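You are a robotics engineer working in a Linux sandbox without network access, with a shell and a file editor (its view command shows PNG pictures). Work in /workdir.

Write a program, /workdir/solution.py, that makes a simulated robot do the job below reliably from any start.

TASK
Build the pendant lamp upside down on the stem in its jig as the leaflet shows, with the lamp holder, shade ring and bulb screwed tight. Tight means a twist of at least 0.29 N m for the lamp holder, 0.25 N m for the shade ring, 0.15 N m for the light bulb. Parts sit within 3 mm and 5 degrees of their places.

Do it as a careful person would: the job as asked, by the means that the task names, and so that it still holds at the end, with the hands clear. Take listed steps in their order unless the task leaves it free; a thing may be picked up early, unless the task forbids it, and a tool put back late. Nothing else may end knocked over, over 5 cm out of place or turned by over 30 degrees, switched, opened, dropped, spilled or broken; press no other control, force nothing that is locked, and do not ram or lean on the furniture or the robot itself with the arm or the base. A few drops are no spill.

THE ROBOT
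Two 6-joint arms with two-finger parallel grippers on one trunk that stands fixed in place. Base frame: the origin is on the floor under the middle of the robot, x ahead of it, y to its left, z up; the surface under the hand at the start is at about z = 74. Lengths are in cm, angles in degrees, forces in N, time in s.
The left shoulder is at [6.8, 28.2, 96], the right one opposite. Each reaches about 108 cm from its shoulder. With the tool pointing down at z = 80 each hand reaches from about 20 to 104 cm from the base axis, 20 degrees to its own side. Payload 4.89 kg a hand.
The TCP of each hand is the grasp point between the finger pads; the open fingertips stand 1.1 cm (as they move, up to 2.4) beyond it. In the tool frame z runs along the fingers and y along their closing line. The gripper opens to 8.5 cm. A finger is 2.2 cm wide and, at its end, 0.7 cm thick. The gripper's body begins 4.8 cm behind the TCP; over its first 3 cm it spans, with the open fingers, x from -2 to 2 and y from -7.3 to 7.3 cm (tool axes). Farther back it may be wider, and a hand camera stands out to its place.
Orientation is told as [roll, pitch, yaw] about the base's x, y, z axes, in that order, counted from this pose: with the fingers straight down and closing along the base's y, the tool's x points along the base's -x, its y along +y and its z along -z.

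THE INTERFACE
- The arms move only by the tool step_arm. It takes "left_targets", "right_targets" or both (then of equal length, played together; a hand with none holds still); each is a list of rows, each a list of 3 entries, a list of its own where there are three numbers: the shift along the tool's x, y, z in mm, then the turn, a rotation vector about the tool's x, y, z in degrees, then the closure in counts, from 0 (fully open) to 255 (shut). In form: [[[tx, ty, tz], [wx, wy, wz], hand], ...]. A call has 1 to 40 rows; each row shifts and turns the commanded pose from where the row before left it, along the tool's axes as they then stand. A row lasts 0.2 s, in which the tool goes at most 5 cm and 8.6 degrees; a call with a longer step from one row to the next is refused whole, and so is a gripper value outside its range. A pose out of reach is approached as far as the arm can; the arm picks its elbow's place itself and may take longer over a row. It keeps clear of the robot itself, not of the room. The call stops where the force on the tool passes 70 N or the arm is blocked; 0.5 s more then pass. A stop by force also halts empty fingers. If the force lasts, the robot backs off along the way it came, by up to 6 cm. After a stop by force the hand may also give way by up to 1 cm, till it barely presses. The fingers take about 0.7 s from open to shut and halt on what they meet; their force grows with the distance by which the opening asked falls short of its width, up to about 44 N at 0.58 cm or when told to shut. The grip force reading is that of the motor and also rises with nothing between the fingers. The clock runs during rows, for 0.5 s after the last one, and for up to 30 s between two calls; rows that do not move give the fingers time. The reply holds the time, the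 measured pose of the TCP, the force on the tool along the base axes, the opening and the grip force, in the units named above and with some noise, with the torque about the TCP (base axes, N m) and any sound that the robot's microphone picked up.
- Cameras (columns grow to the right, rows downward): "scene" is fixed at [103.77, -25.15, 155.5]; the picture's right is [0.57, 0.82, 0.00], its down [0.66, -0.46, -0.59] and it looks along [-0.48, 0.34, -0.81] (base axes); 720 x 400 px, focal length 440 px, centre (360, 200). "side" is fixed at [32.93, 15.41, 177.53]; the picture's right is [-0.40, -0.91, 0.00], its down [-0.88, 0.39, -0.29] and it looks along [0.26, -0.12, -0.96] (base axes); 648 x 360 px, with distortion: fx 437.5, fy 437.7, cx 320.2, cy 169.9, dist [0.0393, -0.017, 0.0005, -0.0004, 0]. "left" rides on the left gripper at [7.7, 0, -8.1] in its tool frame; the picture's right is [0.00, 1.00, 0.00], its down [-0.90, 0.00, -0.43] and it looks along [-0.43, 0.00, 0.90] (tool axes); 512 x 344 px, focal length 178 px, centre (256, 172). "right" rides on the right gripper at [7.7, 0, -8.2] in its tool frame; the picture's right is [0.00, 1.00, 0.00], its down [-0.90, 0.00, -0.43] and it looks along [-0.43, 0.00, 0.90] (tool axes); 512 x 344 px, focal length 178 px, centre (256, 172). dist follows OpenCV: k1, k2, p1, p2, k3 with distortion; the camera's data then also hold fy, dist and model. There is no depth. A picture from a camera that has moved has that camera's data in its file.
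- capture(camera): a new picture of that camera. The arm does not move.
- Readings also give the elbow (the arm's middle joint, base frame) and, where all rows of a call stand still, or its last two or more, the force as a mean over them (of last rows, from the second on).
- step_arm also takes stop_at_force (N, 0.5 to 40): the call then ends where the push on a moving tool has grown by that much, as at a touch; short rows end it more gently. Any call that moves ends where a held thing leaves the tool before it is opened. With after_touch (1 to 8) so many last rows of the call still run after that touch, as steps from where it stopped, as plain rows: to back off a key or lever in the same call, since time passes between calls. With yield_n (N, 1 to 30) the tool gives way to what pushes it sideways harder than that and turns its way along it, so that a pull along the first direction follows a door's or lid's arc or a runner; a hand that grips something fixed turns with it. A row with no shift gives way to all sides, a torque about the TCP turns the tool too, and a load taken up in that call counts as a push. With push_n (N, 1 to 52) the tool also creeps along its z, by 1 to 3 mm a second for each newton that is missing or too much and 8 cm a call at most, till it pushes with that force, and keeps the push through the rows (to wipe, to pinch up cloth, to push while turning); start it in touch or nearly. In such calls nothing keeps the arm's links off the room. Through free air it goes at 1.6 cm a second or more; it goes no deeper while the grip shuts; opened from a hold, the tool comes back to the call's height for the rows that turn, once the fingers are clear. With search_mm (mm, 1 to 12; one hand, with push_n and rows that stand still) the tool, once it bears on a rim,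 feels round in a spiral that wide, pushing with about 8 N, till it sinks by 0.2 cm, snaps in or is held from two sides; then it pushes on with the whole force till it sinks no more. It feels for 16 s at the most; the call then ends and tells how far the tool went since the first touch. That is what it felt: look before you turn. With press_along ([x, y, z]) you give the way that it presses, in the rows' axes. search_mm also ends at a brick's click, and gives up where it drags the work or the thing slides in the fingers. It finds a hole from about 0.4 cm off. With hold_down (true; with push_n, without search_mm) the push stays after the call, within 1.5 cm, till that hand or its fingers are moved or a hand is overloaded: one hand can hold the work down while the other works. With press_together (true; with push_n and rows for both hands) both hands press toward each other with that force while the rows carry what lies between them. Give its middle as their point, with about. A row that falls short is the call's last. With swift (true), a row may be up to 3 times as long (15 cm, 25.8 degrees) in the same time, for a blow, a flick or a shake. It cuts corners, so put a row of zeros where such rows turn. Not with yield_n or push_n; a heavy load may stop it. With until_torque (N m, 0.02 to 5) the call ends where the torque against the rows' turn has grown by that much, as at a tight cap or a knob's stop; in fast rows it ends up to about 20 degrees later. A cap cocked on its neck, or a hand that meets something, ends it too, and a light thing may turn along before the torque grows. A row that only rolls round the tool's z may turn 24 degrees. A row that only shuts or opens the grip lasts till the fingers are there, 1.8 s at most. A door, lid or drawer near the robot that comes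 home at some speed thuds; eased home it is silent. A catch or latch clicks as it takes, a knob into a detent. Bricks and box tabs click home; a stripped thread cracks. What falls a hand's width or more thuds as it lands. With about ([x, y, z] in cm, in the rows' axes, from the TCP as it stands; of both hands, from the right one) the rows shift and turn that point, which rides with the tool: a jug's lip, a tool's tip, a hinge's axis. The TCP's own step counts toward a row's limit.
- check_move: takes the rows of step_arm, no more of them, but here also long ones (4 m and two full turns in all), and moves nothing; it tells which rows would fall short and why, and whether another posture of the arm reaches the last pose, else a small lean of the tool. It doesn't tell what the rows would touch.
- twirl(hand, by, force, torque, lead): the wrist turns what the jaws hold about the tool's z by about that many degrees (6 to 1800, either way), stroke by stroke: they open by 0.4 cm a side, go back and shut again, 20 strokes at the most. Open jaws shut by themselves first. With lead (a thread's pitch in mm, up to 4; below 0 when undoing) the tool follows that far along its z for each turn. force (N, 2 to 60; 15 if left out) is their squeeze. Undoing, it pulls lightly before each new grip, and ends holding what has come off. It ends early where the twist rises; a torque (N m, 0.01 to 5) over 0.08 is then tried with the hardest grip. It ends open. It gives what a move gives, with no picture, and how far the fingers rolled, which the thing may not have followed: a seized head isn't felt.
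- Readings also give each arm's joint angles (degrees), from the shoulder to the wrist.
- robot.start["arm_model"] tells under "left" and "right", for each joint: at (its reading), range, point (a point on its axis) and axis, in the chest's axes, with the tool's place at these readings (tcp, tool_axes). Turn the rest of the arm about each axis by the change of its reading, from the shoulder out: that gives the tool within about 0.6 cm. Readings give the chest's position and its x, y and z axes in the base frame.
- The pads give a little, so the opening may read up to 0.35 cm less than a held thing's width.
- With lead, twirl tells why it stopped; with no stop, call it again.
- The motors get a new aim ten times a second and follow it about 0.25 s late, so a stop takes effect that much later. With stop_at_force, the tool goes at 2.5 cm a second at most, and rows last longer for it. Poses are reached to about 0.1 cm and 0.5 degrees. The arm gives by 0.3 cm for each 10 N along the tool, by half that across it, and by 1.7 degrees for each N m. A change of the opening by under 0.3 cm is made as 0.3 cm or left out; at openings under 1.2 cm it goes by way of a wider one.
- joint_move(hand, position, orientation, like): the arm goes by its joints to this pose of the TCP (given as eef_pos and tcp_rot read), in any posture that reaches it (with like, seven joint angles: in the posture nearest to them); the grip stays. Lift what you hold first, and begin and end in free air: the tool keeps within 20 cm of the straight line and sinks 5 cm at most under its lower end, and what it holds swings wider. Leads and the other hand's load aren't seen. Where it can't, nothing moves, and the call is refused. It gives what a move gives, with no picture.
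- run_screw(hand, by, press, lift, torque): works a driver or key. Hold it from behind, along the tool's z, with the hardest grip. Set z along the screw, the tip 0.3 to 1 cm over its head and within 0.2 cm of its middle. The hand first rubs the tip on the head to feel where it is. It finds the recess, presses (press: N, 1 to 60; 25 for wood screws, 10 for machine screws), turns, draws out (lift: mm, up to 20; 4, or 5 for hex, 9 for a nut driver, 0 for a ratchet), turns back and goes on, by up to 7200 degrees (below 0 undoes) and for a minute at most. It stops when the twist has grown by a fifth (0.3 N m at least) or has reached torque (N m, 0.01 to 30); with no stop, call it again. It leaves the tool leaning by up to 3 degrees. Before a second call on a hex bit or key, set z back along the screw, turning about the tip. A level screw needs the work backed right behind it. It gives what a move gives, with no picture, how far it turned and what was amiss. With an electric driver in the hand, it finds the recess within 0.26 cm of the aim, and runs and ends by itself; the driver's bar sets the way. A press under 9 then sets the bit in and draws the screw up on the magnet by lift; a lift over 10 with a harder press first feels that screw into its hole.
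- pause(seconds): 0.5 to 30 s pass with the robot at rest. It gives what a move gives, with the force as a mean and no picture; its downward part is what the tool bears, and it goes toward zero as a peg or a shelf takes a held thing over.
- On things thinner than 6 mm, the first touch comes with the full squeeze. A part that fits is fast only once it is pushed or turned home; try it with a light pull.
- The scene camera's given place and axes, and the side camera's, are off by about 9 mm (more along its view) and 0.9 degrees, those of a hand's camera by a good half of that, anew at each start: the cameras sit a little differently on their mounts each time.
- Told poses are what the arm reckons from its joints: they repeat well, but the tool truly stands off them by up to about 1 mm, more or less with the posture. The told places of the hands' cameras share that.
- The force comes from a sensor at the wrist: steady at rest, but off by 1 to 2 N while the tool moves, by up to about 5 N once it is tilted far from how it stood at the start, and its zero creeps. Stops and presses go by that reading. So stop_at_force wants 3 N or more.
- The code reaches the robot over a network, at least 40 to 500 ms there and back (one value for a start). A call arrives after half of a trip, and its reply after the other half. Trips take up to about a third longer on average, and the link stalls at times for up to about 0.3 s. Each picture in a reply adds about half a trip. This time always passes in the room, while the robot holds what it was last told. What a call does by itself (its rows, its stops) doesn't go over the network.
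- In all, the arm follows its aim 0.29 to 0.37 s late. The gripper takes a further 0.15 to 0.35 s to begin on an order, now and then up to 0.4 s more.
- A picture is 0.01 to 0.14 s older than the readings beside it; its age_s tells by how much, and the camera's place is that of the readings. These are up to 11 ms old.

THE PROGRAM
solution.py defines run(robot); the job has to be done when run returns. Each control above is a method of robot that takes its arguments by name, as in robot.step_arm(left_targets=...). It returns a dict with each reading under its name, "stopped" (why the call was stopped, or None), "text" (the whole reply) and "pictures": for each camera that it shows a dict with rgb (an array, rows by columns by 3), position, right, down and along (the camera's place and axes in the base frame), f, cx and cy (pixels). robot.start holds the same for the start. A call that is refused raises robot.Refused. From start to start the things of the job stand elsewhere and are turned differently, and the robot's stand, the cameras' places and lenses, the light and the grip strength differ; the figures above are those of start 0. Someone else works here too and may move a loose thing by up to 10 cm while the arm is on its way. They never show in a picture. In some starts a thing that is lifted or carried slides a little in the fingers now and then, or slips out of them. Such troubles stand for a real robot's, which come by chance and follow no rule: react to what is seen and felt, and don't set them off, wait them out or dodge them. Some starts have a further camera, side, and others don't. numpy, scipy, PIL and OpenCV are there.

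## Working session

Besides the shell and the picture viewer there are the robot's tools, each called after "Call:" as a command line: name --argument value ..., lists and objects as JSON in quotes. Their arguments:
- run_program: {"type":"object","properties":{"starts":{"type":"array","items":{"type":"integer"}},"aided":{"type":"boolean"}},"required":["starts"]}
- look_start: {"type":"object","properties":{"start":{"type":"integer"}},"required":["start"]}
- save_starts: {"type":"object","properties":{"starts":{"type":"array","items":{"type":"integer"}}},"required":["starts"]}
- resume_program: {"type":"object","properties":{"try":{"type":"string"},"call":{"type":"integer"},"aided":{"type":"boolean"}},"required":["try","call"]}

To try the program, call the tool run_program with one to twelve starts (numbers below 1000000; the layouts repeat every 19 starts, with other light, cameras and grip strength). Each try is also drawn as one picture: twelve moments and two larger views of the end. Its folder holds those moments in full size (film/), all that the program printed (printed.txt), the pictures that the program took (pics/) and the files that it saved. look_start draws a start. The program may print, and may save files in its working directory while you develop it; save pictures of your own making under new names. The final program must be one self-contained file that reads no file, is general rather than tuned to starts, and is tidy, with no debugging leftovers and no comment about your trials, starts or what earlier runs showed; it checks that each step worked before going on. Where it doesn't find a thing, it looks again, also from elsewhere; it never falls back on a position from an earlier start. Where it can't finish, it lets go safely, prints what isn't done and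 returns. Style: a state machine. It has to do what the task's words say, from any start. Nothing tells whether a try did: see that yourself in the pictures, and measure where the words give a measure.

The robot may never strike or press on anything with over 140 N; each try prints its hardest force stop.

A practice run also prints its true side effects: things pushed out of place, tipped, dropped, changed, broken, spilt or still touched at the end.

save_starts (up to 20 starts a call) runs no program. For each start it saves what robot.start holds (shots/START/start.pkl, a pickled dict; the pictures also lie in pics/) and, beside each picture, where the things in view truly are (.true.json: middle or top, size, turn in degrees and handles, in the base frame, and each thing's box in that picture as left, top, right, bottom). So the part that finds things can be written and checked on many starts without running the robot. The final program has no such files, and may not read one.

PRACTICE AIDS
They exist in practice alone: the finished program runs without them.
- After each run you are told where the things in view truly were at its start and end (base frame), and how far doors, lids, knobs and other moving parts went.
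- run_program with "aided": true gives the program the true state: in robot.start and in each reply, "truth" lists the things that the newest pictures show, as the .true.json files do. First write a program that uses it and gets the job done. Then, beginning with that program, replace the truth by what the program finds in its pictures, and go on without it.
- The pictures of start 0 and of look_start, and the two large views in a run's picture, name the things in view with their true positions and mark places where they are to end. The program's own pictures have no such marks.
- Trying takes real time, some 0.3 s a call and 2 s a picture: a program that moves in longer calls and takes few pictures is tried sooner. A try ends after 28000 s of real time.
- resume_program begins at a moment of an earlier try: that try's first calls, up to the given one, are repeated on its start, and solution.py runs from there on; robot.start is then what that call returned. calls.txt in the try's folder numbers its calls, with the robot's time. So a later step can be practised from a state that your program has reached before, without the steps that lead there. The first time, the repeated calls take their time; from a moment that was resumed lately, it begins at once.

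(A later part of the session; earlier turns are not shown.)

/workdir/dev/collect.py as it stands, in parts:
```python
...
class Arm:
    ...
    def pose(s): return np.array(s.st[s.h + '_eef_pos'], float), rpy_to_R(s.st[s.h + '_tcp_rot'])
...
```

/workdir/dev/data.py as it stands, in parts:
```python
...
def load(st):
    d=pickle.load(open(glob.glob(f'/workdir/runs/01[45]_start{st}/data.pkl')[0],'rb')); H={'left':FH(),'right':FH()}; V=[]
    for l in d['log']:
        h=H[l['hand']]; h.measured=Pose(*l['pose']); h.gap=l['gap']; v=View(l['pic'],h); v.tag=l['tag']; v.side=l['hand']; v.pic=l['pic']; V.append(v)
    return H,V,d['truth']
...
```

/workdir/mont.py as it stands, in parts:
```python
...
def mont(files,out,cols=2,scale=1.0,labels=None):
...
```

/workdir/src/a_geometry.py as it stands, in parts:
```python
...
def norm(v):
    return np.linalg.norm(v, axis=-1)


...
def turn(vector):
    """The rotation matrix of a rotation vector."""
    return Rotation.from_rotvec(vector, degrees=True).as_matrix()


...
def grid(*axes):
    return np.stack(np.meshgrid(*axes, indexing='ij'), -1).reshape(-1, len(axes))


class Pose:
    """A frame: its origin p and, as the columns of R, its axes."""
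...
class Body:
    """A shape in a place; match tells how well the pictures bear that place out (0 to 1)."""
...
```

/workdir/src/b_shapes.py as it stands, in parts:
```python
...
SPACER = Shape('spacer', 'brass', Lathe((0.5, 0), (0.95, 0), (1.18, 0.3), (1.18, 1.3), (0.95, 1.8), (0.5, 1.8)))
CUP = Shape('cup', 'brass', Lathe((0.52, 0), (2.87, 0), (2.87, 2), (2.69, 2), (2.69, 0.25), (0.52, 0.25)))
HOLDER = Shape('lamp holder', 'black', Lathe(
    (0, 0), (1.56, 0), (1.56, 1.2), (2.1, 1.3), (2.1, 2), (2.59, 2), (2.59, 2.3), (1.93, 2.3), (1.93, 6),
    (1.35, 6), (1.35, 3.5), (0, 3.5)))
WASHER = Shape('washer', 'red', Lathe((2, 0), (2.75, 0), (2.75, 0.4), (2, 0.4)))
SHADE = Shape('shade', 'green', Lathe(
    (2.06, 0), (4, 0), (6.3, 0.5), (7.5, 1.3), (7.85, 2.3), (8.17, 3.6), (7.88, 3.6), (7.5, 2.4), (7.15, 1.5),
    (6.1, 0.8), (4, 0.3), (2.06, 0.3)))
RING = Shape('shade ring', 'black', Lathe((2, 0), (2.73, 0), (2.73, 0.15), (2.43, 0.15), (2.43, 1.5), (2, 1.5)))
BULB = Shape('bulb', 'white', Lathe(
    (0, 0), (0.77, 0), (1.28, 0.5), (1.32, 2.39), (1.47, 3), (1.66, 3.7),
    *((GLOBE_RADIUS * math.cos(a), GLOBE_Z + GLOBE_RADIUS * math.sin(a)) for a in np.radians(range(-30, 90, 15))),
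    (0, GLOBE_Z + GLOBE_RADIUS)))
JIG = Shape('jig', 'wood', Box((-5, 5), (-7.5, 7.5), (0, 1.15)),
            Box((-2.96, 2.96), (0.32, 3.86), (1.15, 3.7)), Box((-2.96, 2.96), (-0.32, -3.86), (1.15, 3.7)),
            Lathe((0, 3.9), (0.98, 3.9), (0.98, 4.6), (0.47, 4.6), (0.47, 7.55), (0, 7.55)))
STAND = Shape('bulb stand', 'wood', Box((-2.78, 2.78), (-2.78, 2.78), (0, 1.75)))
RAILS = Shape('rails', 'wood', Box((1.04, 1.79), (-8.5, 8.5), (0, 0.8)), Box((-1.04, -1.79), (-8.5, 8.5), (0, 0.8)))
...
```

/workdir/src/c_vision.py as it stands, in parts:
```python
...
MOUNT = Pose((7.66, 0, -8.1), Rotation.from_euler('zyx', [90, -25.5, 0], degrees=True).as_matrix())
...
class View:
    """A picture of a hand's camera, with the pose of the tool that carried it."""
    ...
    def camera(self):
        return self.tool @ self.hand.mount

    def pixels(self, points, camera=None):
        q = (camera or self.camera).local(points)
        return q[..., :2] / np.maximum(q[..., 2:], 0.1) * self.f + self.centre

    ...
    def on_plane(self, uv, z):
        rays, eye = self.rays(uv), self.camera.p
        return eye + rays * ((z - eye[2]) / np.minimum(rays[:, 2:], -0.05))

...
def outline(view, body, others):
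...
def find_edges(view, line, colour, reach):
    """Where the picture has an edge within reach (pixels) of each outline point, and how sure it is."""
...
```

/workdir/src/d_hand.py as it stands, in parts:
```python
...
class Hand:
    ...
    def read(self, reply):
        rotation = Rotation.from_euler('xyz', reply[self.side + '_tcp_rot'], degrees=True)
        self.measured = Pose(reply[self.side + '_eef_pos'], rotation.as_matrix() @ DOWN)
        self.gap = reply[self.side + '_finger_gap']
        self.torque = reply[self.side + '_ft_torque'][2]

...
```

View /workdir/runs/018_start42/film.png

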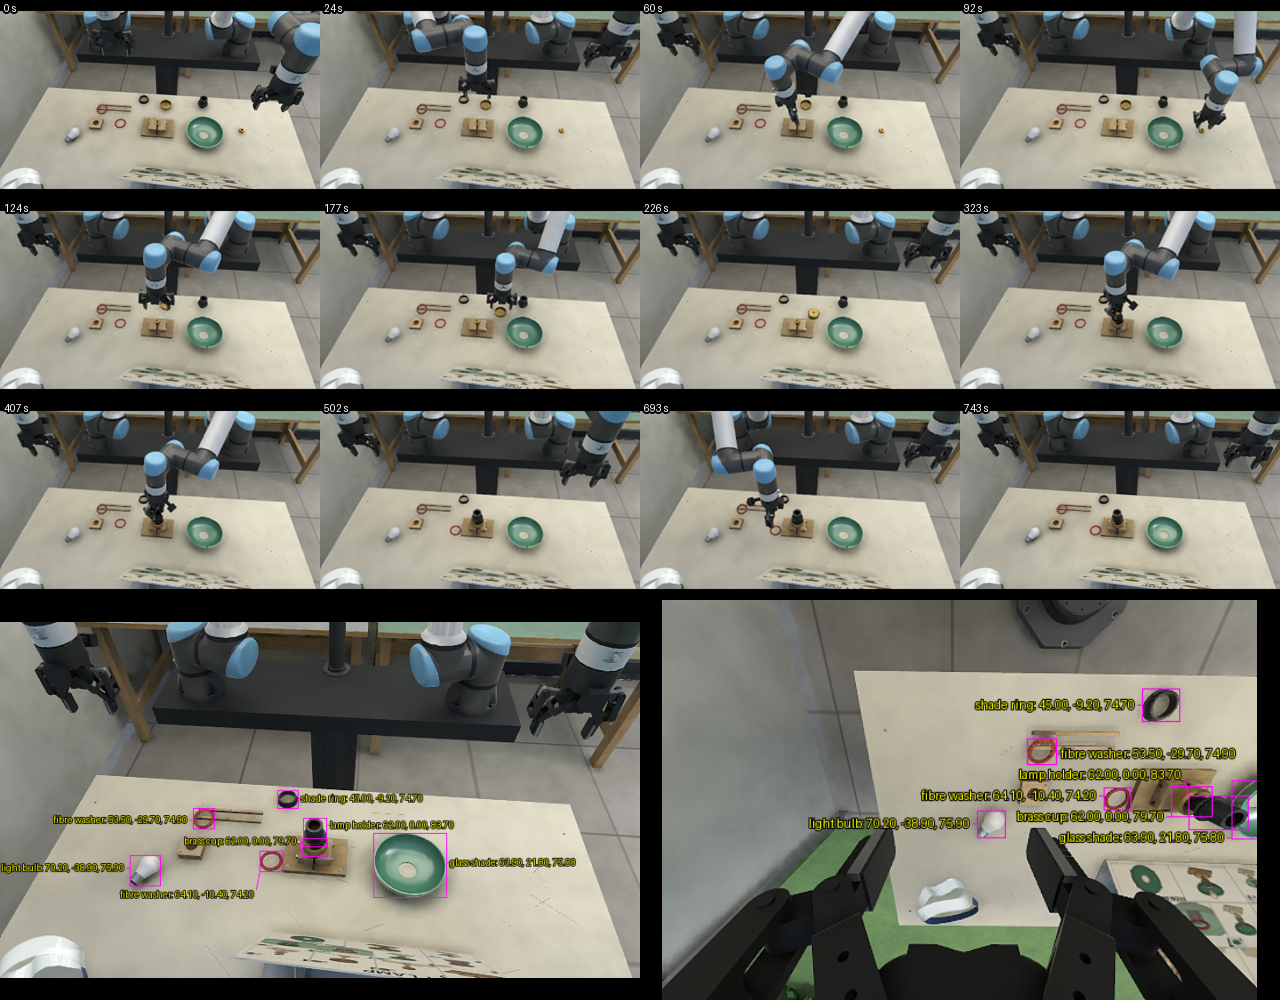

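```bash
cd /workdir; for s in 41 45; do echo "--- $s"; awk '/== pick.*step 7/{p=1} p' runs/018_start$s/printed.txt | head -62 | grep -vE "cpu|LOOK" | cut -c1-170; done
```

```text
--- 41
== pick (call 361, 658s, step 7)
   #362 662s r n14  [62.62, -35.06, 89.88] [0.0, 0.2, 0.4] F[-0.3, -0.1, 0.3] T[0.03, -0.04, 0.0] g8.53/0  
   #363 664s r n2  [62.4, -35.0, 89.86] [-0.2, -0.2, 0.0] F[-0.2, -0.2, -0.3] T[0.06, -0.03, 0.02] g8.53/0  
   #364 665s r n1  [62.37, -35.11, 89.85] [-0.2, -0.2, 0.0] F[-0.2, 0.0, 0.0] T[0.04, -0.04, 0.01] g7.04/0  
      settle1 bulb mid [ 62.52 -35.01  78.3 ] axis [-0.  0.  1.] tilt 0.1 m0.54 moved [-0.1   0.06  0.1 ]  ERR [ 0.02 -0.01  0.  ] truetilt 0
   #367 667s r n1  [62.37, -35.11, 89.85] [-0.2, -0.2, 0.0] F[-0.2, -0.1, -0.1] T[0.05, -0.04, 0.01] g6.73/0  
   #368 669s r n4  [62.49, -35.02, 84.0] [-0.2, -0.2, 0.0] F[-0.2, -0.5, 0.4] T[0.1, -0.04, 0.03] g6.73/0  
      settle2 bulb mid [ 62.55 -35.    78.36] axis [-0.02 -0.    1.  ] tilt 1.2 m0.55 moved [-0.17  0.    0.06]  ERR [ 0.05 -0.    0.06] truetilt 0
   #371 671s r n1  [62.49, -35.03, 84.02] [-0.2, -0.2, 0.0] F[-0.4, -0.5, 0.5] T[0.1, -0.06, 0.02] g6.73/0  
   #372 672s r n2  [62.58, -34.98, 83.08] [-0.2, -0.2, 0.0] F[-0.2, -0.4, 0.1] T[0.09, -0.04, 0.03] g6.73/0  
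   #373 674s r n7 {'stop_at_force': 6} [62.68, -35.0, 81.03] [-0.2, -0.2, 0.0] F[-0.3, -0.5, 0.1] T[0.11, -0.05, 0.02] g6.73/0  
   #374 676s r n1  [62.67, -35.0, 81.06] [-0.2, -0.3, 0.0] F[-0.5, -0.5, 0.1] T[0.1, -0.09, 0.02] g4.40/17  
   #375 677s r n5  [62.65, -34.98, 83.48] [-0.2, -0.3, 0.0] F[-0.5, -0.5, -1.1] T[0.11, -0.08, 0.0] g4.40/17  
      settle1 bulb mid [ 62.53 -34.98  80.78] axis [-0.02 -0.    1.  ] tilt 1.2 m0.26 moved [-0.  0. -0.]  ERR [0.03 0.02 0.08] truetilt 0
      settle1 bulb mid [ 62.33 -34.97  80.91] axis [-0.03  0.    1.  ] tilt 1.7 m0.40 moved [-0.2   0.01  0.13]  ERR [-0.17  0.03  0.21] truetilt 0
      settle1 bulb mid [ 61.59 -34.97  81.64] axis [-0.17  0.    0.99] tilt 9.7 m0.49 moved [-0.08  0.01 -0.13]  ERR [-0.91  0.03  0.94] truetilt 0
   LOAD [1.07 0.02 1.83] [ 0.16 -0.   -0.99]  ERR [-0.91  0.03  0.94] truetilt 0
== mount (call 376, 677s, step 7)
   #378 683s r n19  [61.44, -3.64, 94.23] [-0.3, 9.4, 109.8] F[-0.3, -1.2, -0.4] T[0.19, -0.05, 0.04] g4.40/17  
      settle1 bulb mid [61.89 -4.92 92.6 ] axis [-0. -0.  1.] tilt 0.2 m0.34 moved [-0. -0.  0.]  ERR [ 0.19 -0.62  1.1 ] truetilt 10
      settle1 bulb mid [61.87 -4.9  92.6 ] axis [-0.01  0.01  1.  ] tilt 0.8 m0.37 moved [-0.02  0.02  0.01]  ERR [ 0.17 -0.6   1.1 ] truetilt 10
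      settle1 bulb mid [61.79 -4.67 93.27] axis [-0.06  0.14  0.99] tilt 8.5 m0.31 moved [ 0.02 -0.08 -0.18]  ERR [ 0.09 -0.37  1.77] truetilt 10
   LOAD [1.07 0.02 1.83] [ 0.17 -0.   -0.99]  ERR [ 0.19 -0.61  1.1 ] truetilt 10
   #381 684s r n2  [61.44, -3.65, 94.22] [-0.3, 9.4, 109.8] F[-0.4, -1.0, -0.2] T[0.15, -0.06, 0.04] g4.40/17  
   #382 686s r n3  [61.46, -3.69, 92.66] [-0.3, 9.5, 109.8] F[-0.1, -1.8, 0.1] T[0.13, -0.05, 0.05] g4.40/17  
   #383 687s r n12 {'stop_at_force': 4} [61.46, -3.69, 92.64] [-0.3, 9.5, 109.8] F[-0.3, -1.2, 0.8] T[0.16, -0.08, 0.05] g4.40/17 STOP 
   #384 699s r n3 {'push_n': 5, 'search_mm': 3} [61.69, -3.21, 91.48] [-0.6, 9.7, 111.0] F[1.4, -0.9, 0.3] T[0.2, -0.09, 0.07] g4.37/16 STOP the right tool went since the
== screw (call 384, 699s, step 7)
   #385 704s r n29 {'push_n': 4, 'until_torque': 0.1} [63.79, -4.66, 91.18] [-0.8, 9.7, 24.8] F[0.5, -0.4, 0.3] T[0.06, -0.1, 0.01] g4.37/16 STOP 
   #386 705s r n2  [63.8, -4.7, 91.18] [-0.9, 9.7, 22.8] F[0.3, -0.8, -0.2] T[0.05, -0.03, 0.03] g4.37/16  
   #387 706s r n2  [63.78, -4.75, 91.19] [-0.9, 9.7, 20.8] F[0.1, -0.3, -0.6] T[0.06, 0.0, 0.01] g4.37/16  
   #388 707s r n2  [63.8, -4.8, 91.19] [-1.0, 9.8, 18.8] F[-0.4, -0.7, -0.4] T[0.02, -0.05, 0.04] g4.37/16  
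   #389 708s r n2  [63.8, -4.92, 91.19] [-1.0, 9.8, 16.6] F[-0.2, 0.1, -0.4] T[0.03, -0.04, 0.03] g4.37/16  
   #390 710s r n2  [63.8, -4.97, 91.19] [-1.1, 9.8, 14.6] F[-0.2, -0.7, -0.2] T[0.01, -0.01, 0.03] g4.37/16  
   #391 711s r n2  [63.81, -5.04, 91.23] [-0.8, 9.6, 12.8] F[0.0, -0.2, 0.2] T[0.0, -0.07, 0.01] g4.37/16  
   #392 712s r n2  [63.79, -5.13, 91.23] [-0.8, 9.6, 10.8] F[-0.1, 0.0, -0.4] T[0.04, -0.01, 0.0] g4.37/16  
   #393 713s r n2  [63.79, -5.16, 91.24] [-0.9, 9.6, 8.7] F[0.3, -0.3, 0.0] T[-0.03, 0.02, 0.03] g4.37/16  
   #394 714s r n2  [63.75, -5.2, 91.23] [-0.9, 9.6, 6.7] F[0.3, 0.1, -0.3] T[0.01, 0.02, 0.01] g4.37/16  
   #395 716s r n2  [63.75, -5.27, 91.24] [-0.9, 9.6, 4.7] F[-0.4, 0.1, -0.6] T[0.01, -0.06, 0.02] g4.37/16  
   #396 717s r n2  [63.73, -5.35, 91.23] [-0.9, 9.6, 2.7] F[-0.5, -0.3, -0.4] T[0.06, -0.06, 0.01] g4.37/15  
   #397 718s r n2  [63.72, -5.39, 91.24] [-1.0, 9.6, 0.7] F[0.3, -1.4, -0.4] T[0.05, 0.07, 0.01] g4.37/16  
   #398 719s r n2  [63.67, -5.51, 91.23] [-1.1, 9.6, -1.1] F[-0.1, -0.2, -0.8] T[0.08, 0.0, 0.01] g4.37/16  
   #399 720s r n2  [63.67, -5.52, 91.23] [-1.1, 9.6, -3.2] F[-0.2, -0.5, -0.5] T[0.08, -0.02, -0.01] g4.37/16  
   #400 722s r n2  [63.68, -5.59, 91.23] [-1.0, 9.6, -5.2] F[-0.1, 0.1, -0.4] T[0.04, -0.01, 0.0] g4.37/16  
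   #401 723s r n2  [63.68, -5.61, 91.22] [-1.1, 9.6, -7.4] F[0.3, -0.5, -0.4] T[0.02, 0.04, 0.01] g4.37/16  
   #402 724s r n2  [63.64, -5.71, 91.21] [-0.7, 9.9, -9.3] F[-0.1, -0.4, -0.5] T[0.08, 0.02, 0.0] g4.37/16  
   #403 726s r n2  [63.62, -5.81, 91.23] [-0.7, 9.8, -11.3] F[-0.3, -0.1, -0.4] T[0.05, -0.02, 0.0] g4.37/16  
   #404 727s r n2  [63.54, -5.81, 91.25] [-0.7, 9.8, -13.4] F[-0.2, 0.0, -0.2] T[0.02, -0.02, 0.0] g4.37/16  
   #405 728s r n2  [63.52, -5.85, 91.25] [-0.8, 9.8, -15.1] F[-0.5, -0.7, -0.3] T[0.06, 0.0, 0.01] g4.37/16  
   #406 729s r n2  [63.48, -5.95, 91.26] [-0.8, 9.8, -17.2] F[-0.1, 0.3, -0.5] T[0.01, 0.01, 0.0] g4.37/16  
   #407 730s r n2  [63.47, -5.97, 91.26] [-0.8, 9.8, -19.2] F[-0.1, -0.4, -0.5] T[0.07, 0.04, 0.0] g4.37/16  
   #408 732s r n2  [63.38, -6.0, 91.25] [-0.8, 9.8, -21.3] F[0.1, -0.2, -0.5] T[0.05, 0.0, -0.01] g4.37/16  
   #409 733s r n2  [63.37, -6.12, 91.25] [-0.8, 9.8, -23.3] F[-0.4, 0.2, -0.5] T[0.02, -0.05, 0.0] g4.37/16  
   #410 734s r n2  [63.36, -6.13, 91.25] [-0.8, 9.8, -25.3] F[-0.3, -0.1, -0.2] T[0.04, -0.04, 0.01] g4.31/16  
   #411 735s r n2  [63.28, -6.18, 91.32] [-0.9, 9.8, -27.0] F[-0.4, 0.0, -0.7] T[0.04, -0.03, -0.01] g4.31/16  
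   #412 736s r n2  [63.27, -6.18, 91.31] [-0.9, 9.8, -29.1] F[-0.3, -0.1, -0.6] T[0.06, -0.03, 0.0] g4.31/16  
--- 45
== pick (call 328, 694s, step 7)
   #329 699s r n15  [62.71, -34.96, 90.03] [-0.2, -0.1, 0.5] F[1.1, 0.9, 0.1] T[-0.14, 0.16, -0.01] g8.51/0  
   #330 700s r n2  [62.5, -34.87, 90.05] [0.3, -0.1, 0.0] F[1.2, 0.4, -0.9] T[-0.04, 0.16, -0.01] g8.51/0  
   #331 702s r n1  [62.5, -34.87, 90.05] [0.3, -0.1, 0.0] F[1.3, 0.3, -0.6] T[-0.04, 0.17, 0.0] g7.05/0  
      settle1 bulb mid [ 62.65 -34.88  78.3 ] axis [-0.02  0.    1.  ] tilt 1.4 m0.55 moved [-0.19  0.03 -0.02]  ERR [ 0.05  0.02 -0.  ] truetilt 0
   #334 705s r n1  [62.5, -34.87, 90.05] [0.3, -0.1, 0.0] F[1.1, 0.1, -0.5] T[-0.02, 0.15, -0.01] g6.73/0  
   #335 707s r n5  [62.79, -34.86, 84.0] [0.3, 0.0, 0.0] F[1.4, 0.7, -0.5] T[-0.11, 0.2, -0.01] g6.73/0  
      settle2 bulb mid [ 62.66 -34.91  78.33] axis [-0.04  0.01  1.  ] tilt 2.7 m0.68 moved [-0.19 -0.03  0.04]  ERR [ 0.06 -0.01  0.03] truetilt 0
   #338 710s r n1  [62.79, -34.87, 84.01] [0.3, -0.1, 0.0] F[1.6, 1.0, -0.1] T[-0.16, 0.22, 0.0] g6.73/0  
   #339 711s r n2  [62.88, -34.95, 83.04] [0.3, -0.1, 0.0] F[1.8, 0.6, 0.1] T[-0.09, 0.24, 0.03] g6.73/0  
   #340 714s r n7 {'stop_at_force': 6} [62.87, -34.94, 80.95] [0.3, -0.1, 0.0] F[1.4, 0.2, 0.1] T[-0.05, 0.19, 0.01] g6.73/0  
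   #341 716s r n1  [62.88, -34.94, 80.98] [0.3, -0.1, 0.0] F[1.5, -0.1, -0.1] T[-0.01, 0.2, 0.01] g4.48/18  
   #342 718s r n5  [62.9, -34.97, 83.46] [0.3, -0.1, 0.0] F[1.4, 0.0, -1.1] T[-0.01, 0.2, -0.01] g4.48/18  
      settle1 bulb mid [ 62.68 -34.97  80.81] axis [-0.04  0.01  1.  ] tilt 2.7 m0.26 moved [-0.  0. -0.]  ERR [ 0.08 -0.07  0.11] truetilt 0
      settle1 bulb mid [ 62.45 -34.95  80.85] axis [-0.03  0.    1.  ] tilt 1.9 m0.38 moved [-0.23  0.02  0.04]  ERR [-0.15 -0.05  0.15] truetilt 0
      settle1 bulb mid [ 61.86 -34.96  81.39] axis [-0.15  0.    0.99] tilt 8.4 m0.53 moved [-0.15  0.02 -0.  ]  ERR [-0.74 -0.06  0.69] truetilt 0
   LOAD [ 1.04 -0.    2.07] [ 0.14  0.01 -0.99]  ERR [-0.74 -0.06  0.69] truetilt 0
== mount (call 343, 718s, step 7)
   #345 725s r n21  [61.36, -3.85, 94.5] [0.5, 8.0, 120.2] F[1.7, -0.4, 0.1] T[0.04, 0.25, -0.05] g4.48/19  
      settle1 bulb mid [62.01 -5.   92.59] axis [ 0.   -0.01  1.  ] tilt 0.3 m0.42 moved [-0. -0.  0.]  ERR [ 0.31 -0.6   0.69] truetilt 8
      settle1 bulb mid [62.01 -5.   92.6 ] axis [0. 0. 1.] tilt 0.2 m0.39 moved [-0.   -0.01  0.  ]  ERR [ 0.31 -0.6   0.7 ] truetilt 8
      settle1 bulb mid [61.7  -4.48 91.83] axis [-0.07  0.13  0.99] tilt 8.4 m0.46 moved [ 0.03 -0.05 -0.17]  ERR [-0.   -0.08 -0.07] truetilt 8
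   LOAD [1.04 0.   2.07] [ 0.14  0.01 -0.99]  ERR [ 0.31 -0.6   0.69] truetilt 8
   #348 727s r n2  [61.36, -3.85, 94.51] [0.5, 8.0, 120.2] F[1.5, -0.4, 0.0] T[0.04, 0.22, -0.04] g4.48/18  
   #349 729s r n3  [61.36, -3.85, 92.89] [0.5, 8.0, 120.2] F[1.0, 0.4, -1.2] T[-0.08, 0.16, -0.05] g4.48/19  
   #350 731s r n12 {'stop_at_force': 4} [61.38, -3.86, 92.73] [0.5, 8.0, 120.2] F[1.1, 0.8, -1.1] T[-0.14, 0.14, -0.07] g4.48/19 STOP 
   #351 743s r n3 {'push_n': 5, 'search_mm': 3} [61.65, -4.01, 92.39] [1.5, 8.5, 120.7] F[1.7, -0.6, -0.2] T[0.0, 0.18, -0.07] g4.48/18 STOP the right tool went since the
   #352 744s r n4  [61.68, -3.99, 94.46] [1.6, 8.5, 120.7] F[1.0, 0.6, -1.1] T[-0.12, 0.16, -0.05] g4.48/19  
   #354 747s r n5  [61.55, -3.73, 94.45] [0.6, 8.3, 110.7] F[1.2, -0.1, -0.9] T[-0.01, 0.16, -0.03] g4.48/18  
      settle1 bulb mid [62.   -4.98 92.55] axis [0. 0. 1.] tilt 0.1 m0.25 moved [0. 0. 0.]  ERR [ 0.3  -0.68  0.65] truetilt 6
      settle1 bulb mid [61.96 -4.9  92.55] axis [ 0.01 -0.01  1.  ] tilt 0.8 m0.35 moved [-0.04  0.08  0.  ]  ERR [ 0.26 -0.6   0.65] truetilt 6
      settle1 bulb mid [61.75 -4.37 91.83] axis [-0.03  0.1   0.99] tilt 6.3 m0.40 moved [ 0.06 -0.18  0.06]  ERR [ 0.05 -0.07 -0.07] truetilt 6
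   LOAD [1.04 0.01 2.07] [ 0.14  0.01 -0.99]  ERR [ 0.29 -0.68  0.65] truetilt 6
   #357 750s r n2  [61.55, -3.73, 94.45] [0.6, 8.3, 110.7] F[1.2, 0.0, -0.9] T[-0.04, 0.17, -0.04] g4.48/18  
   #358 751s r n3  [61.59, -3.71, 92.94] [0.5, 8.4, 110.7] F[1.8, -0.7, 2.8] T[-0.09, 0.2, -0.02] g4.48/19  
   #359 753s r n12 {'stop_at_force': 4} [61.57, -3.7, 92.46] [0.6, 8.3, 110.7] F[2.0, 0.3, 0.5] T[-0.08, 0.22, -0.05] g4.48/18 STOP 
   #360 766s r n3 {'push_n': 5, 'search_mm': 3} [61.66, -3.9, 92.44] [0.4, 8.3, 111.4] F[2.4, 0.2, 0.5] T[-0.05, 0.17, -0.05] g4.48/19 STOP the right tool went since the 
   #361 767s r n4  [61.68, -3.9, 94.45] [0.4, 8.2, 111.4] F[1.2, -0.1, -1.3] T[-0.03, 0.17, -0.06] g4.48/18  
   #363 770s r n4  [61.55, -3.69, 94.45] [0.4, 8.2, 111.4] F[1.4, -0.2, -0.9] T[0.01, 0.19, -0.05] g4.48/18  
      settle1 bulb mid [62.01 -4.93 92.55] axis [ 0. -0.  1.] tilt 0.1 m0.20 moved [-0. -0.  0.]  ERR [ 0.31 -0.63  0.65] truetilt 9
      settle1 bulb mid [62.01 -4.94 92.61] axis [-0.    0.02  1.  ] tilt 1.0 m0.27 moved [-0.   -0.01  0.06]  ERR [ 0.31 -0.64  0.71] truetilt 9
      settle1 bulb mid [61.9  -4.66 92.8 ] axis [-0.06  0.14  0.99] tilt 8.6 m0.33 moved [ 0.04 -0.11 -0.19]  ERR [ 0.2  -0.36  0.9 ] truetilt 9
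   LOAD [1.04 0.01 2.07] [ 0.14  0.01 -0.99]  ERR [ 0.31 -0.63  0.65] truetilt 9
   #366 772s r n2  [61.55, -3.69, 94.46] [0.4, 8.2, 111.4] F[1.1, -0.4, -0.6] T[0.03, 0.14, -0.04] g4.48/18  
   #367 774s r n3  [61.56, -3.69, 92.86] [0.4, 8.2, 111.4] F[1.3, 0.0, -0.6] T[0.0, 0.21, -0.04] g4.48/19  
   #368 776s r n12 {'stop_at_force': 4} [61.57, -3.74, 92.6] [0.4, 8.2, 111.4] F[1.5, 0.7, -0.6] T[-0.11, 0.22, -0.07] g4.48/18 STOP 
   #369 790s r n3 {'push_n': 5, 'search_mm': 3} [61.83, -3.19, 90.62] [0.4, 9.4, 113.6] F[1.0, 1.0, -0.3] T[0.05, 0.09, -0.06] g4.41/18 STOP the right tool went since the
== screw (call 369, 790s, step 7)
   #370 793s r n29 {'push_n': 4, 'until_torque': 0.1} [63.25, -3.61, 90.17] [0.0, 9.4, 69.8] F[3.0, 1.2, 0.6] T[-0.08, 0.12, -0.02] g4.45/19 STOP 
   #371 794s r n2  [63.27, -3.63, 90.2] [0.0, 9.5, 68.0] F[1.8, -0.3, -0.3] T[0.01, 0.15, -0.04] g4.45/19  
   #372 796s r n2  [63.31, -3.75, 90.21] [0.0, 9.5, 65.9] F[2.5, 0.0, -0.6] T[-0.05, 0.31, -0.05] g4.45/19  
   #373 797s r n2  [63.34, -3.75, 90.23] [-0.1, 9.5, 63.9] F[1.9, 0.3, -0.3] T[-0.12, 0.15, -0.01] g4.45/19  
   #374 799s r n2  [63.39, -3.83, 90.24] [-0.1, 9.5, 62.1] F[1.7, 0.1, -0.6] T[-0.07, 0.18, -0.01] g4.45/19  
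   #375 800s r n2  [63.42, -3.84, 90.25] [-0.2, 9.5, 60.1] F[2.2, 0.1, 0.3] T[-0.12, 0.14, -0.01] g4.45/19  
```

```bash
cd /workdir; cat mont.py; sed -n 1,60p dev/data.py; cat > dev/lg.py <<'E'
"""Helpers for the debug logs."""
import pickle,glob,sys,types,numpy as np,cv2
sys.path.insert(0,'/workdir')
from mont import mont
np.set_printoptions(suppress=True,precision=2,linewidth=200)
for f in sorted(glob.glob('/workdir/src/[a-f]_*.py')): exec(compile(open(f).read(),f,'exec'))
SH={s.name:s for s in (SPACER,CUP,HOLDER,WASHER,SHADE,RING,BULB,JIG,STAND,RAILS)}
_L={}
def log(run,st):
    if (run,st) not in _L: _L[run,st]=pickle.load(open('/workdir/runs/%03d_start%d/log.pkl'%(run,st),'rb'))
    return _L[run,st]
def view(e):
    if 'view' in e: return e['view']
    h=types.SimpleNamespace(measured=Pose(*e['tool']),gap=e['gap'],mount=Pose(*e['mount']),side=e['side'])
    A=e['tool'][1]@MOUNT.R
    e['view']=View(dict(f=e['f'],cx=256,cy=172,right=A[:,0],down=A[:,1],along=A[:,2],rgb=e['rgb']),h); return e['view']
def bodies(e,k): return [Body(SH[n],Pose(p,R)) for n,p,R in e['bodies'][k]]
def held(e): n,p,R=e['load']; return Body(SH[n],Pose(*e['tool'])@Pose(p,R))
def true(e,b):
    c=[t for t in e['truth'] if t['name'].split()[-1]==b.shape.name.split()[-1]]
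    return min(c,key=lambda t:norm(np.array(t['centre'])-b.middle)) if c else None
def crop(v,b,others=(),z=4,half=None,marks=True,img=None,at=None):
    c=v.pixels(b.middle if at is None else at); half=half or int(1.15*b.shape.reach*v.f/norm(b.middle-v.camera.p))+4
    z=400/(2*half); M=np.array([[z,0,200-z*c[0]],[0,z,200-z*c[1]]])
    im=cv2.warpAffine((v.rgb if img is None else np.dstack([img*255]*3)).astype(np.uint8),M,(400,400),flags=cv2.INTER_CUBIC)
    if marks:
        l=outline(v,b,others)
        for uv,r in zip(l.uv,l.rim): cv2.circle(im,tuple(np.round((M[:,:2]@uv+M[:,2])*16).astype(int)),16,(255,0,255) if r else (0,255,255),-1,cv2.LINE_AA,4)
    return im
E
cat > dev/t1.py <<'E'
from lg import *
ims=[];lab=[]
for st,idx in ((41,(62,63)),(45,(57,58)),(40,(48,49))):
    L=log(18,st)
    for i in idx:
        e=L[i]; v=view(e); b=held(L[idx[0]]); b=Body(b.shape,Pose(*e['tool'])@Pose(*L[idx[0]]['load'][1:]))
        ims+=[crop(v,b,half=70),crop(v,b,half=70,marks=False,img=v.like['white'])]; lab+=['%d/%d'%(st,i),'']
mont(ims,'/workdir/v/a.png',4,0.8,lab)
E
cd dev; python3 t1.py
```

```text
import sys,cv2,numpy as np
def mont(files,out,cols=2,scale=1.0,labels=None):
    ims=[cv2.imread(f) if isinstance(f,str) else f for f in files]
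    ims=[cv2.resize(i,None,fx=scale,fy=scale,interpolation=cv2.INTER_CUBIC if scale>1 else cv2.INTER_AREA) for i in ims]
    h=max(i.shape[0] for i in ims);w=max(i.shape[1] for i in ims)
    rows=(len(ims)+cols-1)//cols
    M=np.zeros((h*rows,w*cols,3),np.uint8)
    for k,i in enumerate(ims):
        i=i.copy()
        lab=labels[k] if labels else (files[k][-28:] if isinstance(files[k],str) else str(k))
        cv2.putText(i,lab,(3,12),0,0.4,(0,255,255),1)
        M[k//cols*h:k//cols*h+i.shape[0],k%cols*w:k%cols*w+i.shape[1]]=i
    cv2.imwrite(out,M)
if __name__=='__main__':
    mont(sys.argv[4:],sys.argv[1],int(sys.argv[2]),float(sys.argv[3]))
import sys,glob,pickle,types; sys.path[:0]=['/workdir','/workdir/dev']
for f in sorted(glob.glob('/workdir/src/[abc]_*.py')): exec(compile(open(f).read(),f,'exec'))
from mont import mont
class FH:
    def __init__(s): s.mount=MOUNT
def load(st):
    d=pickle.load(open(glob.glob(f'/workdir/runs/01[45]_start{st}/data.pkl')[0],'rb')); H={'left':FH(),'right':FH()}; V=[]
    for l in d['log']:
        h=H[l['hand']]; h.measured=Pose(*l['pose']); h.gap=l['gap']; v=View(l['pic'],h); v.tag=l['tag']; v.side=l['hand']; v.pic=l['pic']; V.append(v)
    return H,V,d['truth']
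def draw(v,bodies,others=(),sc=3,crop=True,img=None,pad=12):
    im=cv2.resize((v.rgb if img is None else img).astype(np.uint8)[...,::-1],None,fx=sc,fy=sc,interpolation=cv2.INTER_CUBIC); U=[]
    for b in bodies:
        o=outline(v,b,[x for x in others if x is not b])
        for u,r in zip(o.uv,o.rim): cv2.circle(im,tuple(np.round((u+.5)*sc-.5).astype(int)),1,(255,0,255) if r else (255,255,0),-1); U.append(u)
    if crop and U:
        U=np.array(U); lo=np.maximum(U.min(0)-pad,0).astype(int)*sc; hi=(U.max(0)+pad).astype(int)*sc; im=im[lo[1]:hi[1],lo[0]:hi[0]]
    return im
JY=[5,-5,5,-5,0,-5,0,-5,-15,5,-5,-5,0,-10,-5,-5,0,-5,0]
```

View /workdir/v/a.png

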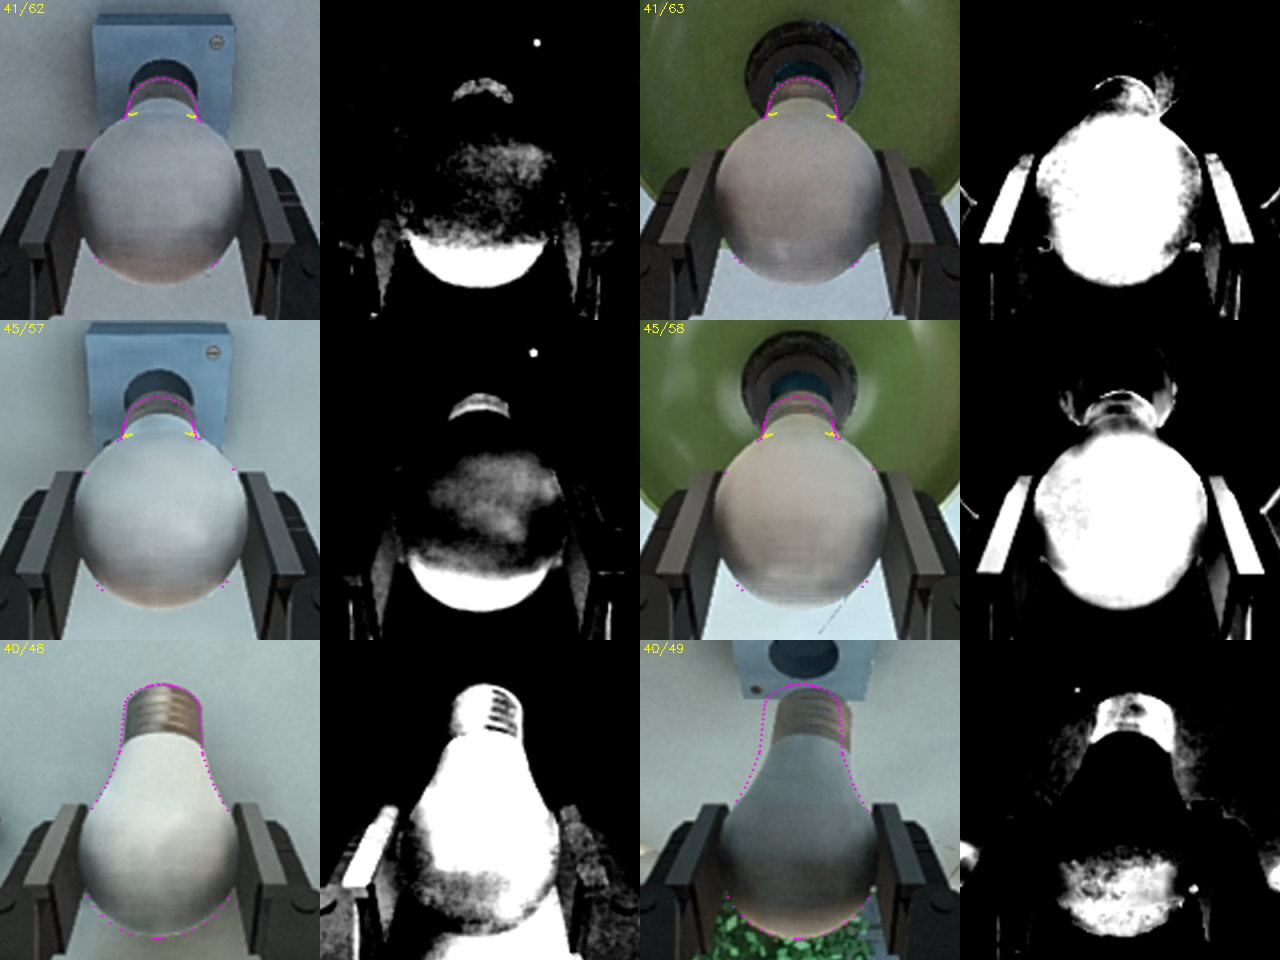

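```bash
cd /workdir; sed -i 's/return im$/return np.ascontiguousarray(im[...,::-1])/' dev/lg.py; cat > dev/t1.py <<'E'
from lg import *
ims=[];lab=[]
for st,idx in ((38,(18,19,23,24,28,29)),(43,(18,19)),(42,(36,37)),(49,(34,35)),(38,(33,34,52,53))):
    L=log(18,st)
    for i in idx:
        e=L[i]; v=view(e); b=held(e)
        ims+=[crop(v,b)]; lab+=['%d/%d'%(st,i)]
mont(ims,'/workdir/v/a.png',4,0.9,lab)
E
cd dev; python3 t1.py
```

```text
(no output)
```

View /workdir/v/a.png

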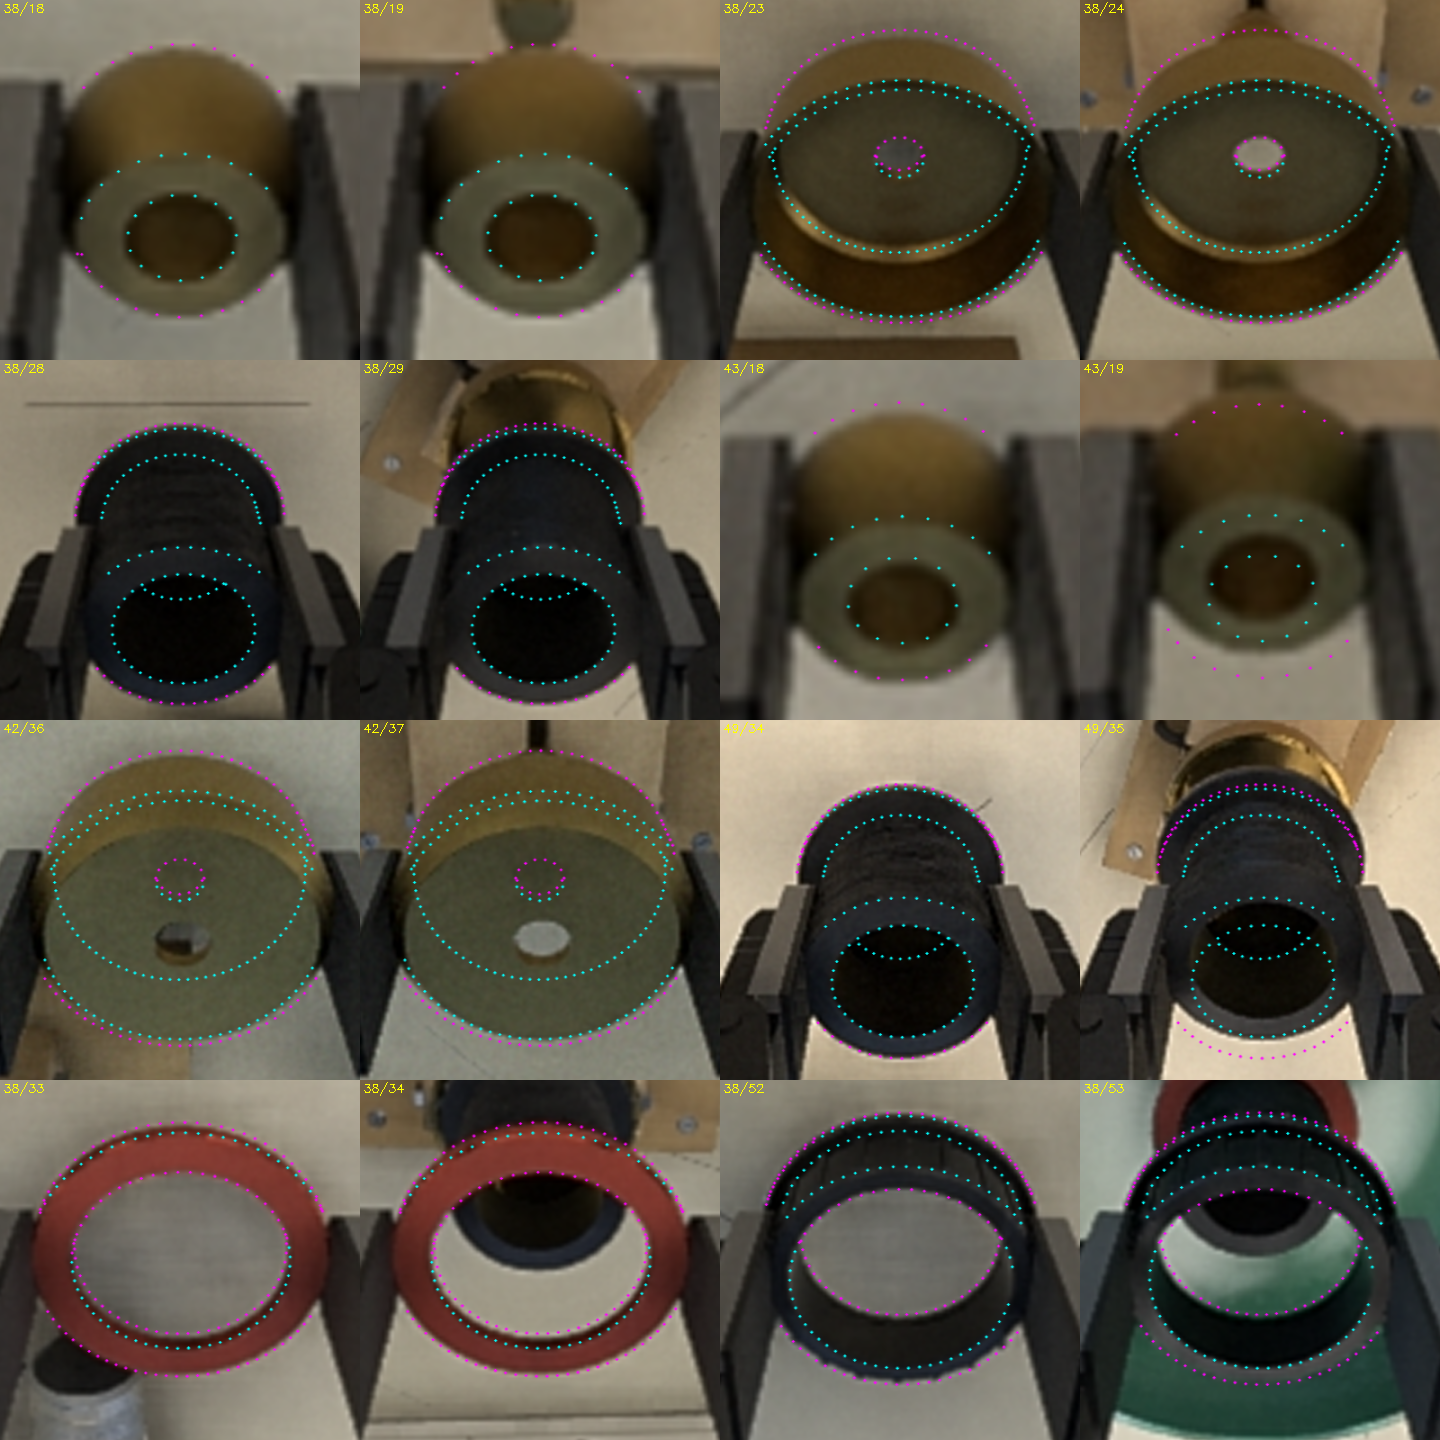

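```bash
cd /workdir; cat > dev/t2.py <<'E'
from lg import *
# per-crease (dr,dz) from views with true poses
import collections
acc=collections.defaultdict(list)
for st in range(38,50):
    L=log(18,st)
    for i,e in enumerate(L):
        if e['state'] not in('pick','mount') or i<16: continue
        v=view(e)
        for t in e['truth']:
            sh=[s for s in (SPACER,CUP,HOLDER,WASHER,RING) if s.name.split()[-1]==t['name'].split()[-1]]
            if not sh or t['tilt'] not in (0,180): continue
            sh=sh[0]; c=np.array(t['centre'])
            if norm(c-v.camera.p)>20 or (c[2]>78 and not(e['load'] and e['load'][0]==sh.name)): continue
            if c[2]<77.05 and not e['load']: c[2]=74+sh.height/2
            R=turn(X*t['tilt']); b=Body(sh,Pose(c-R@sh.middle*[0,0,1],R))
            l=outline(v,b,bodies(e,'built')+bodies(e,'fixtures'))
            if not len(l.uv): continue
            uv,sure=find_edges(v,l,sh.colour,2.5)
            for p,u0,u,n,s in zip(l.points,l.uv,uv,l.normals,sure):
                if s<0.4: continue
                r=math.hypot(*p[:2]); out=np.r_[p[:2]/r,0]
                J=[(v.pixels(b.pose(p+0.01*d))-u0)@n/0.01 for d in (out,Z)]
                acc[sh.name,round(r,2),round(p[2],2)].append((*J,(u-u0)@n))
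for k,a in sorted(acc.items()):
    a=np.array(a)
    if len(a)<60: continue
    w=np.ones(len(a))
    for _ in range(5):
        x=np.linalg.solve(a[:,:2].T*w@a[:,:2]+np.eye(2)*30,a[:,:2].T*w@a[:,2]); res=a[:,2]-a[:,:2]@x; w=1/(1+(res/0.7)**2)
    print(k,len(a),'->',np.array(k[1:])+x,'rms %.2f'%np.median(abs(res)))
print(L[20]['truth'][:3])
E
cd dev; OMP_NUM_THREADS=1 python3 t2.py
```

```text
('cup', 0.52, np.float64(0.0)) 303 -> [0.53 0.04] rms 0.39
('cup', 0.52, np.float64(0.25)) 565 -> [0.48 0.21] rms 0.46
('cup', 2.69, np.float64(0.25)) 1447 -> [2.58 0.24] rms 0.53
('cup', 2.69, np.float64(2.0)) 2332 -> [2.72 2.03] rms 0.56
('cup', 2.87, np.float64(0.0)) 750 -> [2.85 0.27] rms 0.41
('cup', 2.87, np.float64(2.0)) 2705 -> [2.88 2.03] rms 0.48
('lamp holder', 1.35, np.float64(6.0)) 1264 -> [1.35 6.02] rms 0.46
('lamp holder', 1.56, np.float64(0.0)) 103 -> [1.55 0.08] rms 0.34
('lamp holder', 1.93, np.float64(2.3)) 238 -> [1.91 2.47] rms 0.51
('lamp holder', 1.93, np.float64(6.0)) 1089 -> [1.94 6.01] rms 0.47
('lamp holder', 2.59, np.float64(2.0)) 1116 -> [2.56 2.05] rms 0.46
('lamp holder', 2.59, np.float64(2.15)) 90 -> [2.57 2.15] rms 0.41
('lamp holder', 2.59, np.float64(2.3)) 1570 -> [2.59 2.24] rms 0.55
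('shade ring', 2.0, np.float64(0.0)) 618 -> [2.02 0.06] rms 0.47
('shade ring', 2.0, np.float64(1.5)) 1504 -> [2.   1.51] rms 0.58
('shade ring', 2.43, np.float64(0.15)) 615 -> [2.39 0.08] rms 0.84
('shade ring', 2.43, np.float64(1.5)) 1593 -> [2.43 1.44] rms 0.63
('shade ring', 2.73, np.float64(0.0)) 915 -> [2.69 0.01] rms 0.48
('shade ring', 2.73, np.float64(0.08)) 66 -> [2.71 0.08] rms 0.43
('shade ring', 2.73, np.float64(0.15)) 1186 -> [2.72 0.1 ] rms 0.53
('spacer', 0.5, np.float64(1.8)) 489 -> [0.51 1.85] rms 0.49
('spacer', 0.95, np.float64(1.8)) 675 -> [0.95 1.85] rms 0.58
('spacer', 1.18, np.float64(0.3)) 385 -> [1.11 0.31] rms 0.47
('washer', 2.0, np.float64(0.0)) 1429 -> [2.02 0.12] rms 0.43
('washer', 2.0, np.float64(0.4)) 2701 -> [1.99 0.39] rms 0.61
('washer', 2.75, np.float64(0.0)) 1452 -> [2.73 0.07] rms 0.49
('washer', 2.75, np.float64(0.2)) 87 -> [2.74 0.2 ] rms 0.59
('washer', 2.75, np.float64(0.4)) 3373 -> [2.76 0.34] rms 0.54
[{'name': 'brass spacer', 'centre': [61.9, -5.0, 79.5], 'size': [2.4, 2.4, 1.8], 'yaw': -117.0, 'tilt': 0, 'foot_top_z': [78.6, 80.4]}, {'name': 'brass cup', 'centre': [47.0, 5.7, 75.0], 'size': [5.8, 5.8, 2.0], 'yaw': 159.0, 'tilt': 0, 'foot_top_z': [74.0, 76.0]}, {'name': 'fibre washer', 'centre': [63.6, -24.9, 74.2], 'size': [5.5, 5.5, 0.4], 'yaw': -114.0, 'tilt': 0, 'foot_top_z': [74.0, 74.4]}]
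```

```bash
cd /workdir; cat > dev/t3.py <<'E'
from lg import *
for st in (38,41,45,47):
    L=log(18,st); out={'left':[],'right':[]}
    for i,e in enumerate(L[:64]):
        v=view(e)
        lg=np.log(cv2.GaussianBlur(v.rgb,(0,0),0.6)+6); tone=np.dstack([lg[...,1],lg[...,0]-lg[...,1],lg[...,1]-lg[...,2]])
        uv=grid(np.arange(0,512,4),np.arange(0,344*3//5,4)); spots=v.on_plane(uv,74)
        some=tone[uv[:,1],uv[:,0]][(spots[:,0]>41)&(spots[:,0]<85)&(abs(spots[:,1])<55)]
        some=some[some[:,0]>np.median(some[:,0])-0.1]
        votes=(abs(some[::20,None,1:]-some[:,1:]).max(2)<0.03); out[e['side']].append(np.r_[i,np.median(some[votes[votes.sum(1).argmax()]],0)])
    for k,a in out.items():
        a=np.array(a); m=np.median(a[:,1:],0); print(st,k,m,'first',a[0,1:],'sd',a[:,1:].std(0),'outliers',[(int(r[0]),*np.round(r[1:]-m,2).tolist()) for r in a if abs(r[2:]-m[1:]).max()>0.05][:7])
import pickle
S=pickle.load(open('/workdir/shots/0/start.pkl','rb')); m=S['arm_model']['right']
print(m if not isinstance(m,dict) else {k:m[k] for k in m})
E
cd dev; OMP_NUM_THREADS=1 python3 t3.py
```

```text
38 left [5.07 0.06 0.15] first [5.19 0.06 0.15] sd [0.07 0.   0.01] outliers []
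38 right [5.15 0.04 0.11] first [5.18 0.04 0.11] sd [0.06 0.   0.01] outliers []
41 left [5.2  0.06 0.11] first [5.22 0.06 0.11] sd [0.06 0.   0.  ] outliers []
41 right [5.17 0.06 0.09] first [5.21 0.06 0.09] sd [0.07 0.   0.  ] outliers []
45 left [5.06 0.04 0.1 ] first [5.1  0.04 0.1 ] sd [0.08 0.   0.  ] outliers []
45 right [5.21 0.03 0.12] first [5.31 0.03 0.12] sd [0.07 0.   0.  ] outliers []
47 left [5.18 0.11 0.14] first [5.22 0.11 0.14] sd [0.04 0.   0.  ] outliers []
47 right [5.24 0.04 0.14] first [5.28 0.04 0.14] sd [0.05 0.   0.  ] outliers []
{'at': [6.95, 15.52, 0.0, 80.94, 96.45, 90.0, 6.94], 'range': [[-170.0, 170.0], [-95.0, 112.0], [0.0, 0.0], [2.0, 164.0], [-66.0, 273.0], [-170.0, 170.0], [-175.0, 175.0]], 'point': [[6.0, -42.0, 0.0], [4.33, -28.3, 0.0], [4.33, -28.3, 0.0], [17.2, -39.93, 40.95], [55.87, -35.21, 36.54], [54.33, -22.61, 36.54], [64.25, -21.39, 26.54]], 'axis': [[0.0, 0.0, 1.0], [-0.1211, 0.9926, 0.0], [0.0, 0.0, 0.0], [-0.1211, 0.9926, 0.0], [0.1211, -0.9926, 0.0], [-0.9926, -0.1211, 0.0001], [-0.0001, 0.0001, -1.0]], 'slides': [False, False, False, False, False, False, False], 'tcp': [64.25, -21.39, 12.34], 'tool_axes': [[-1.0, -0.0003, 0.0001], [-0.0003, 1.0, 0.0001], [-0.0001, 0.0001, -1.0]]}
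```

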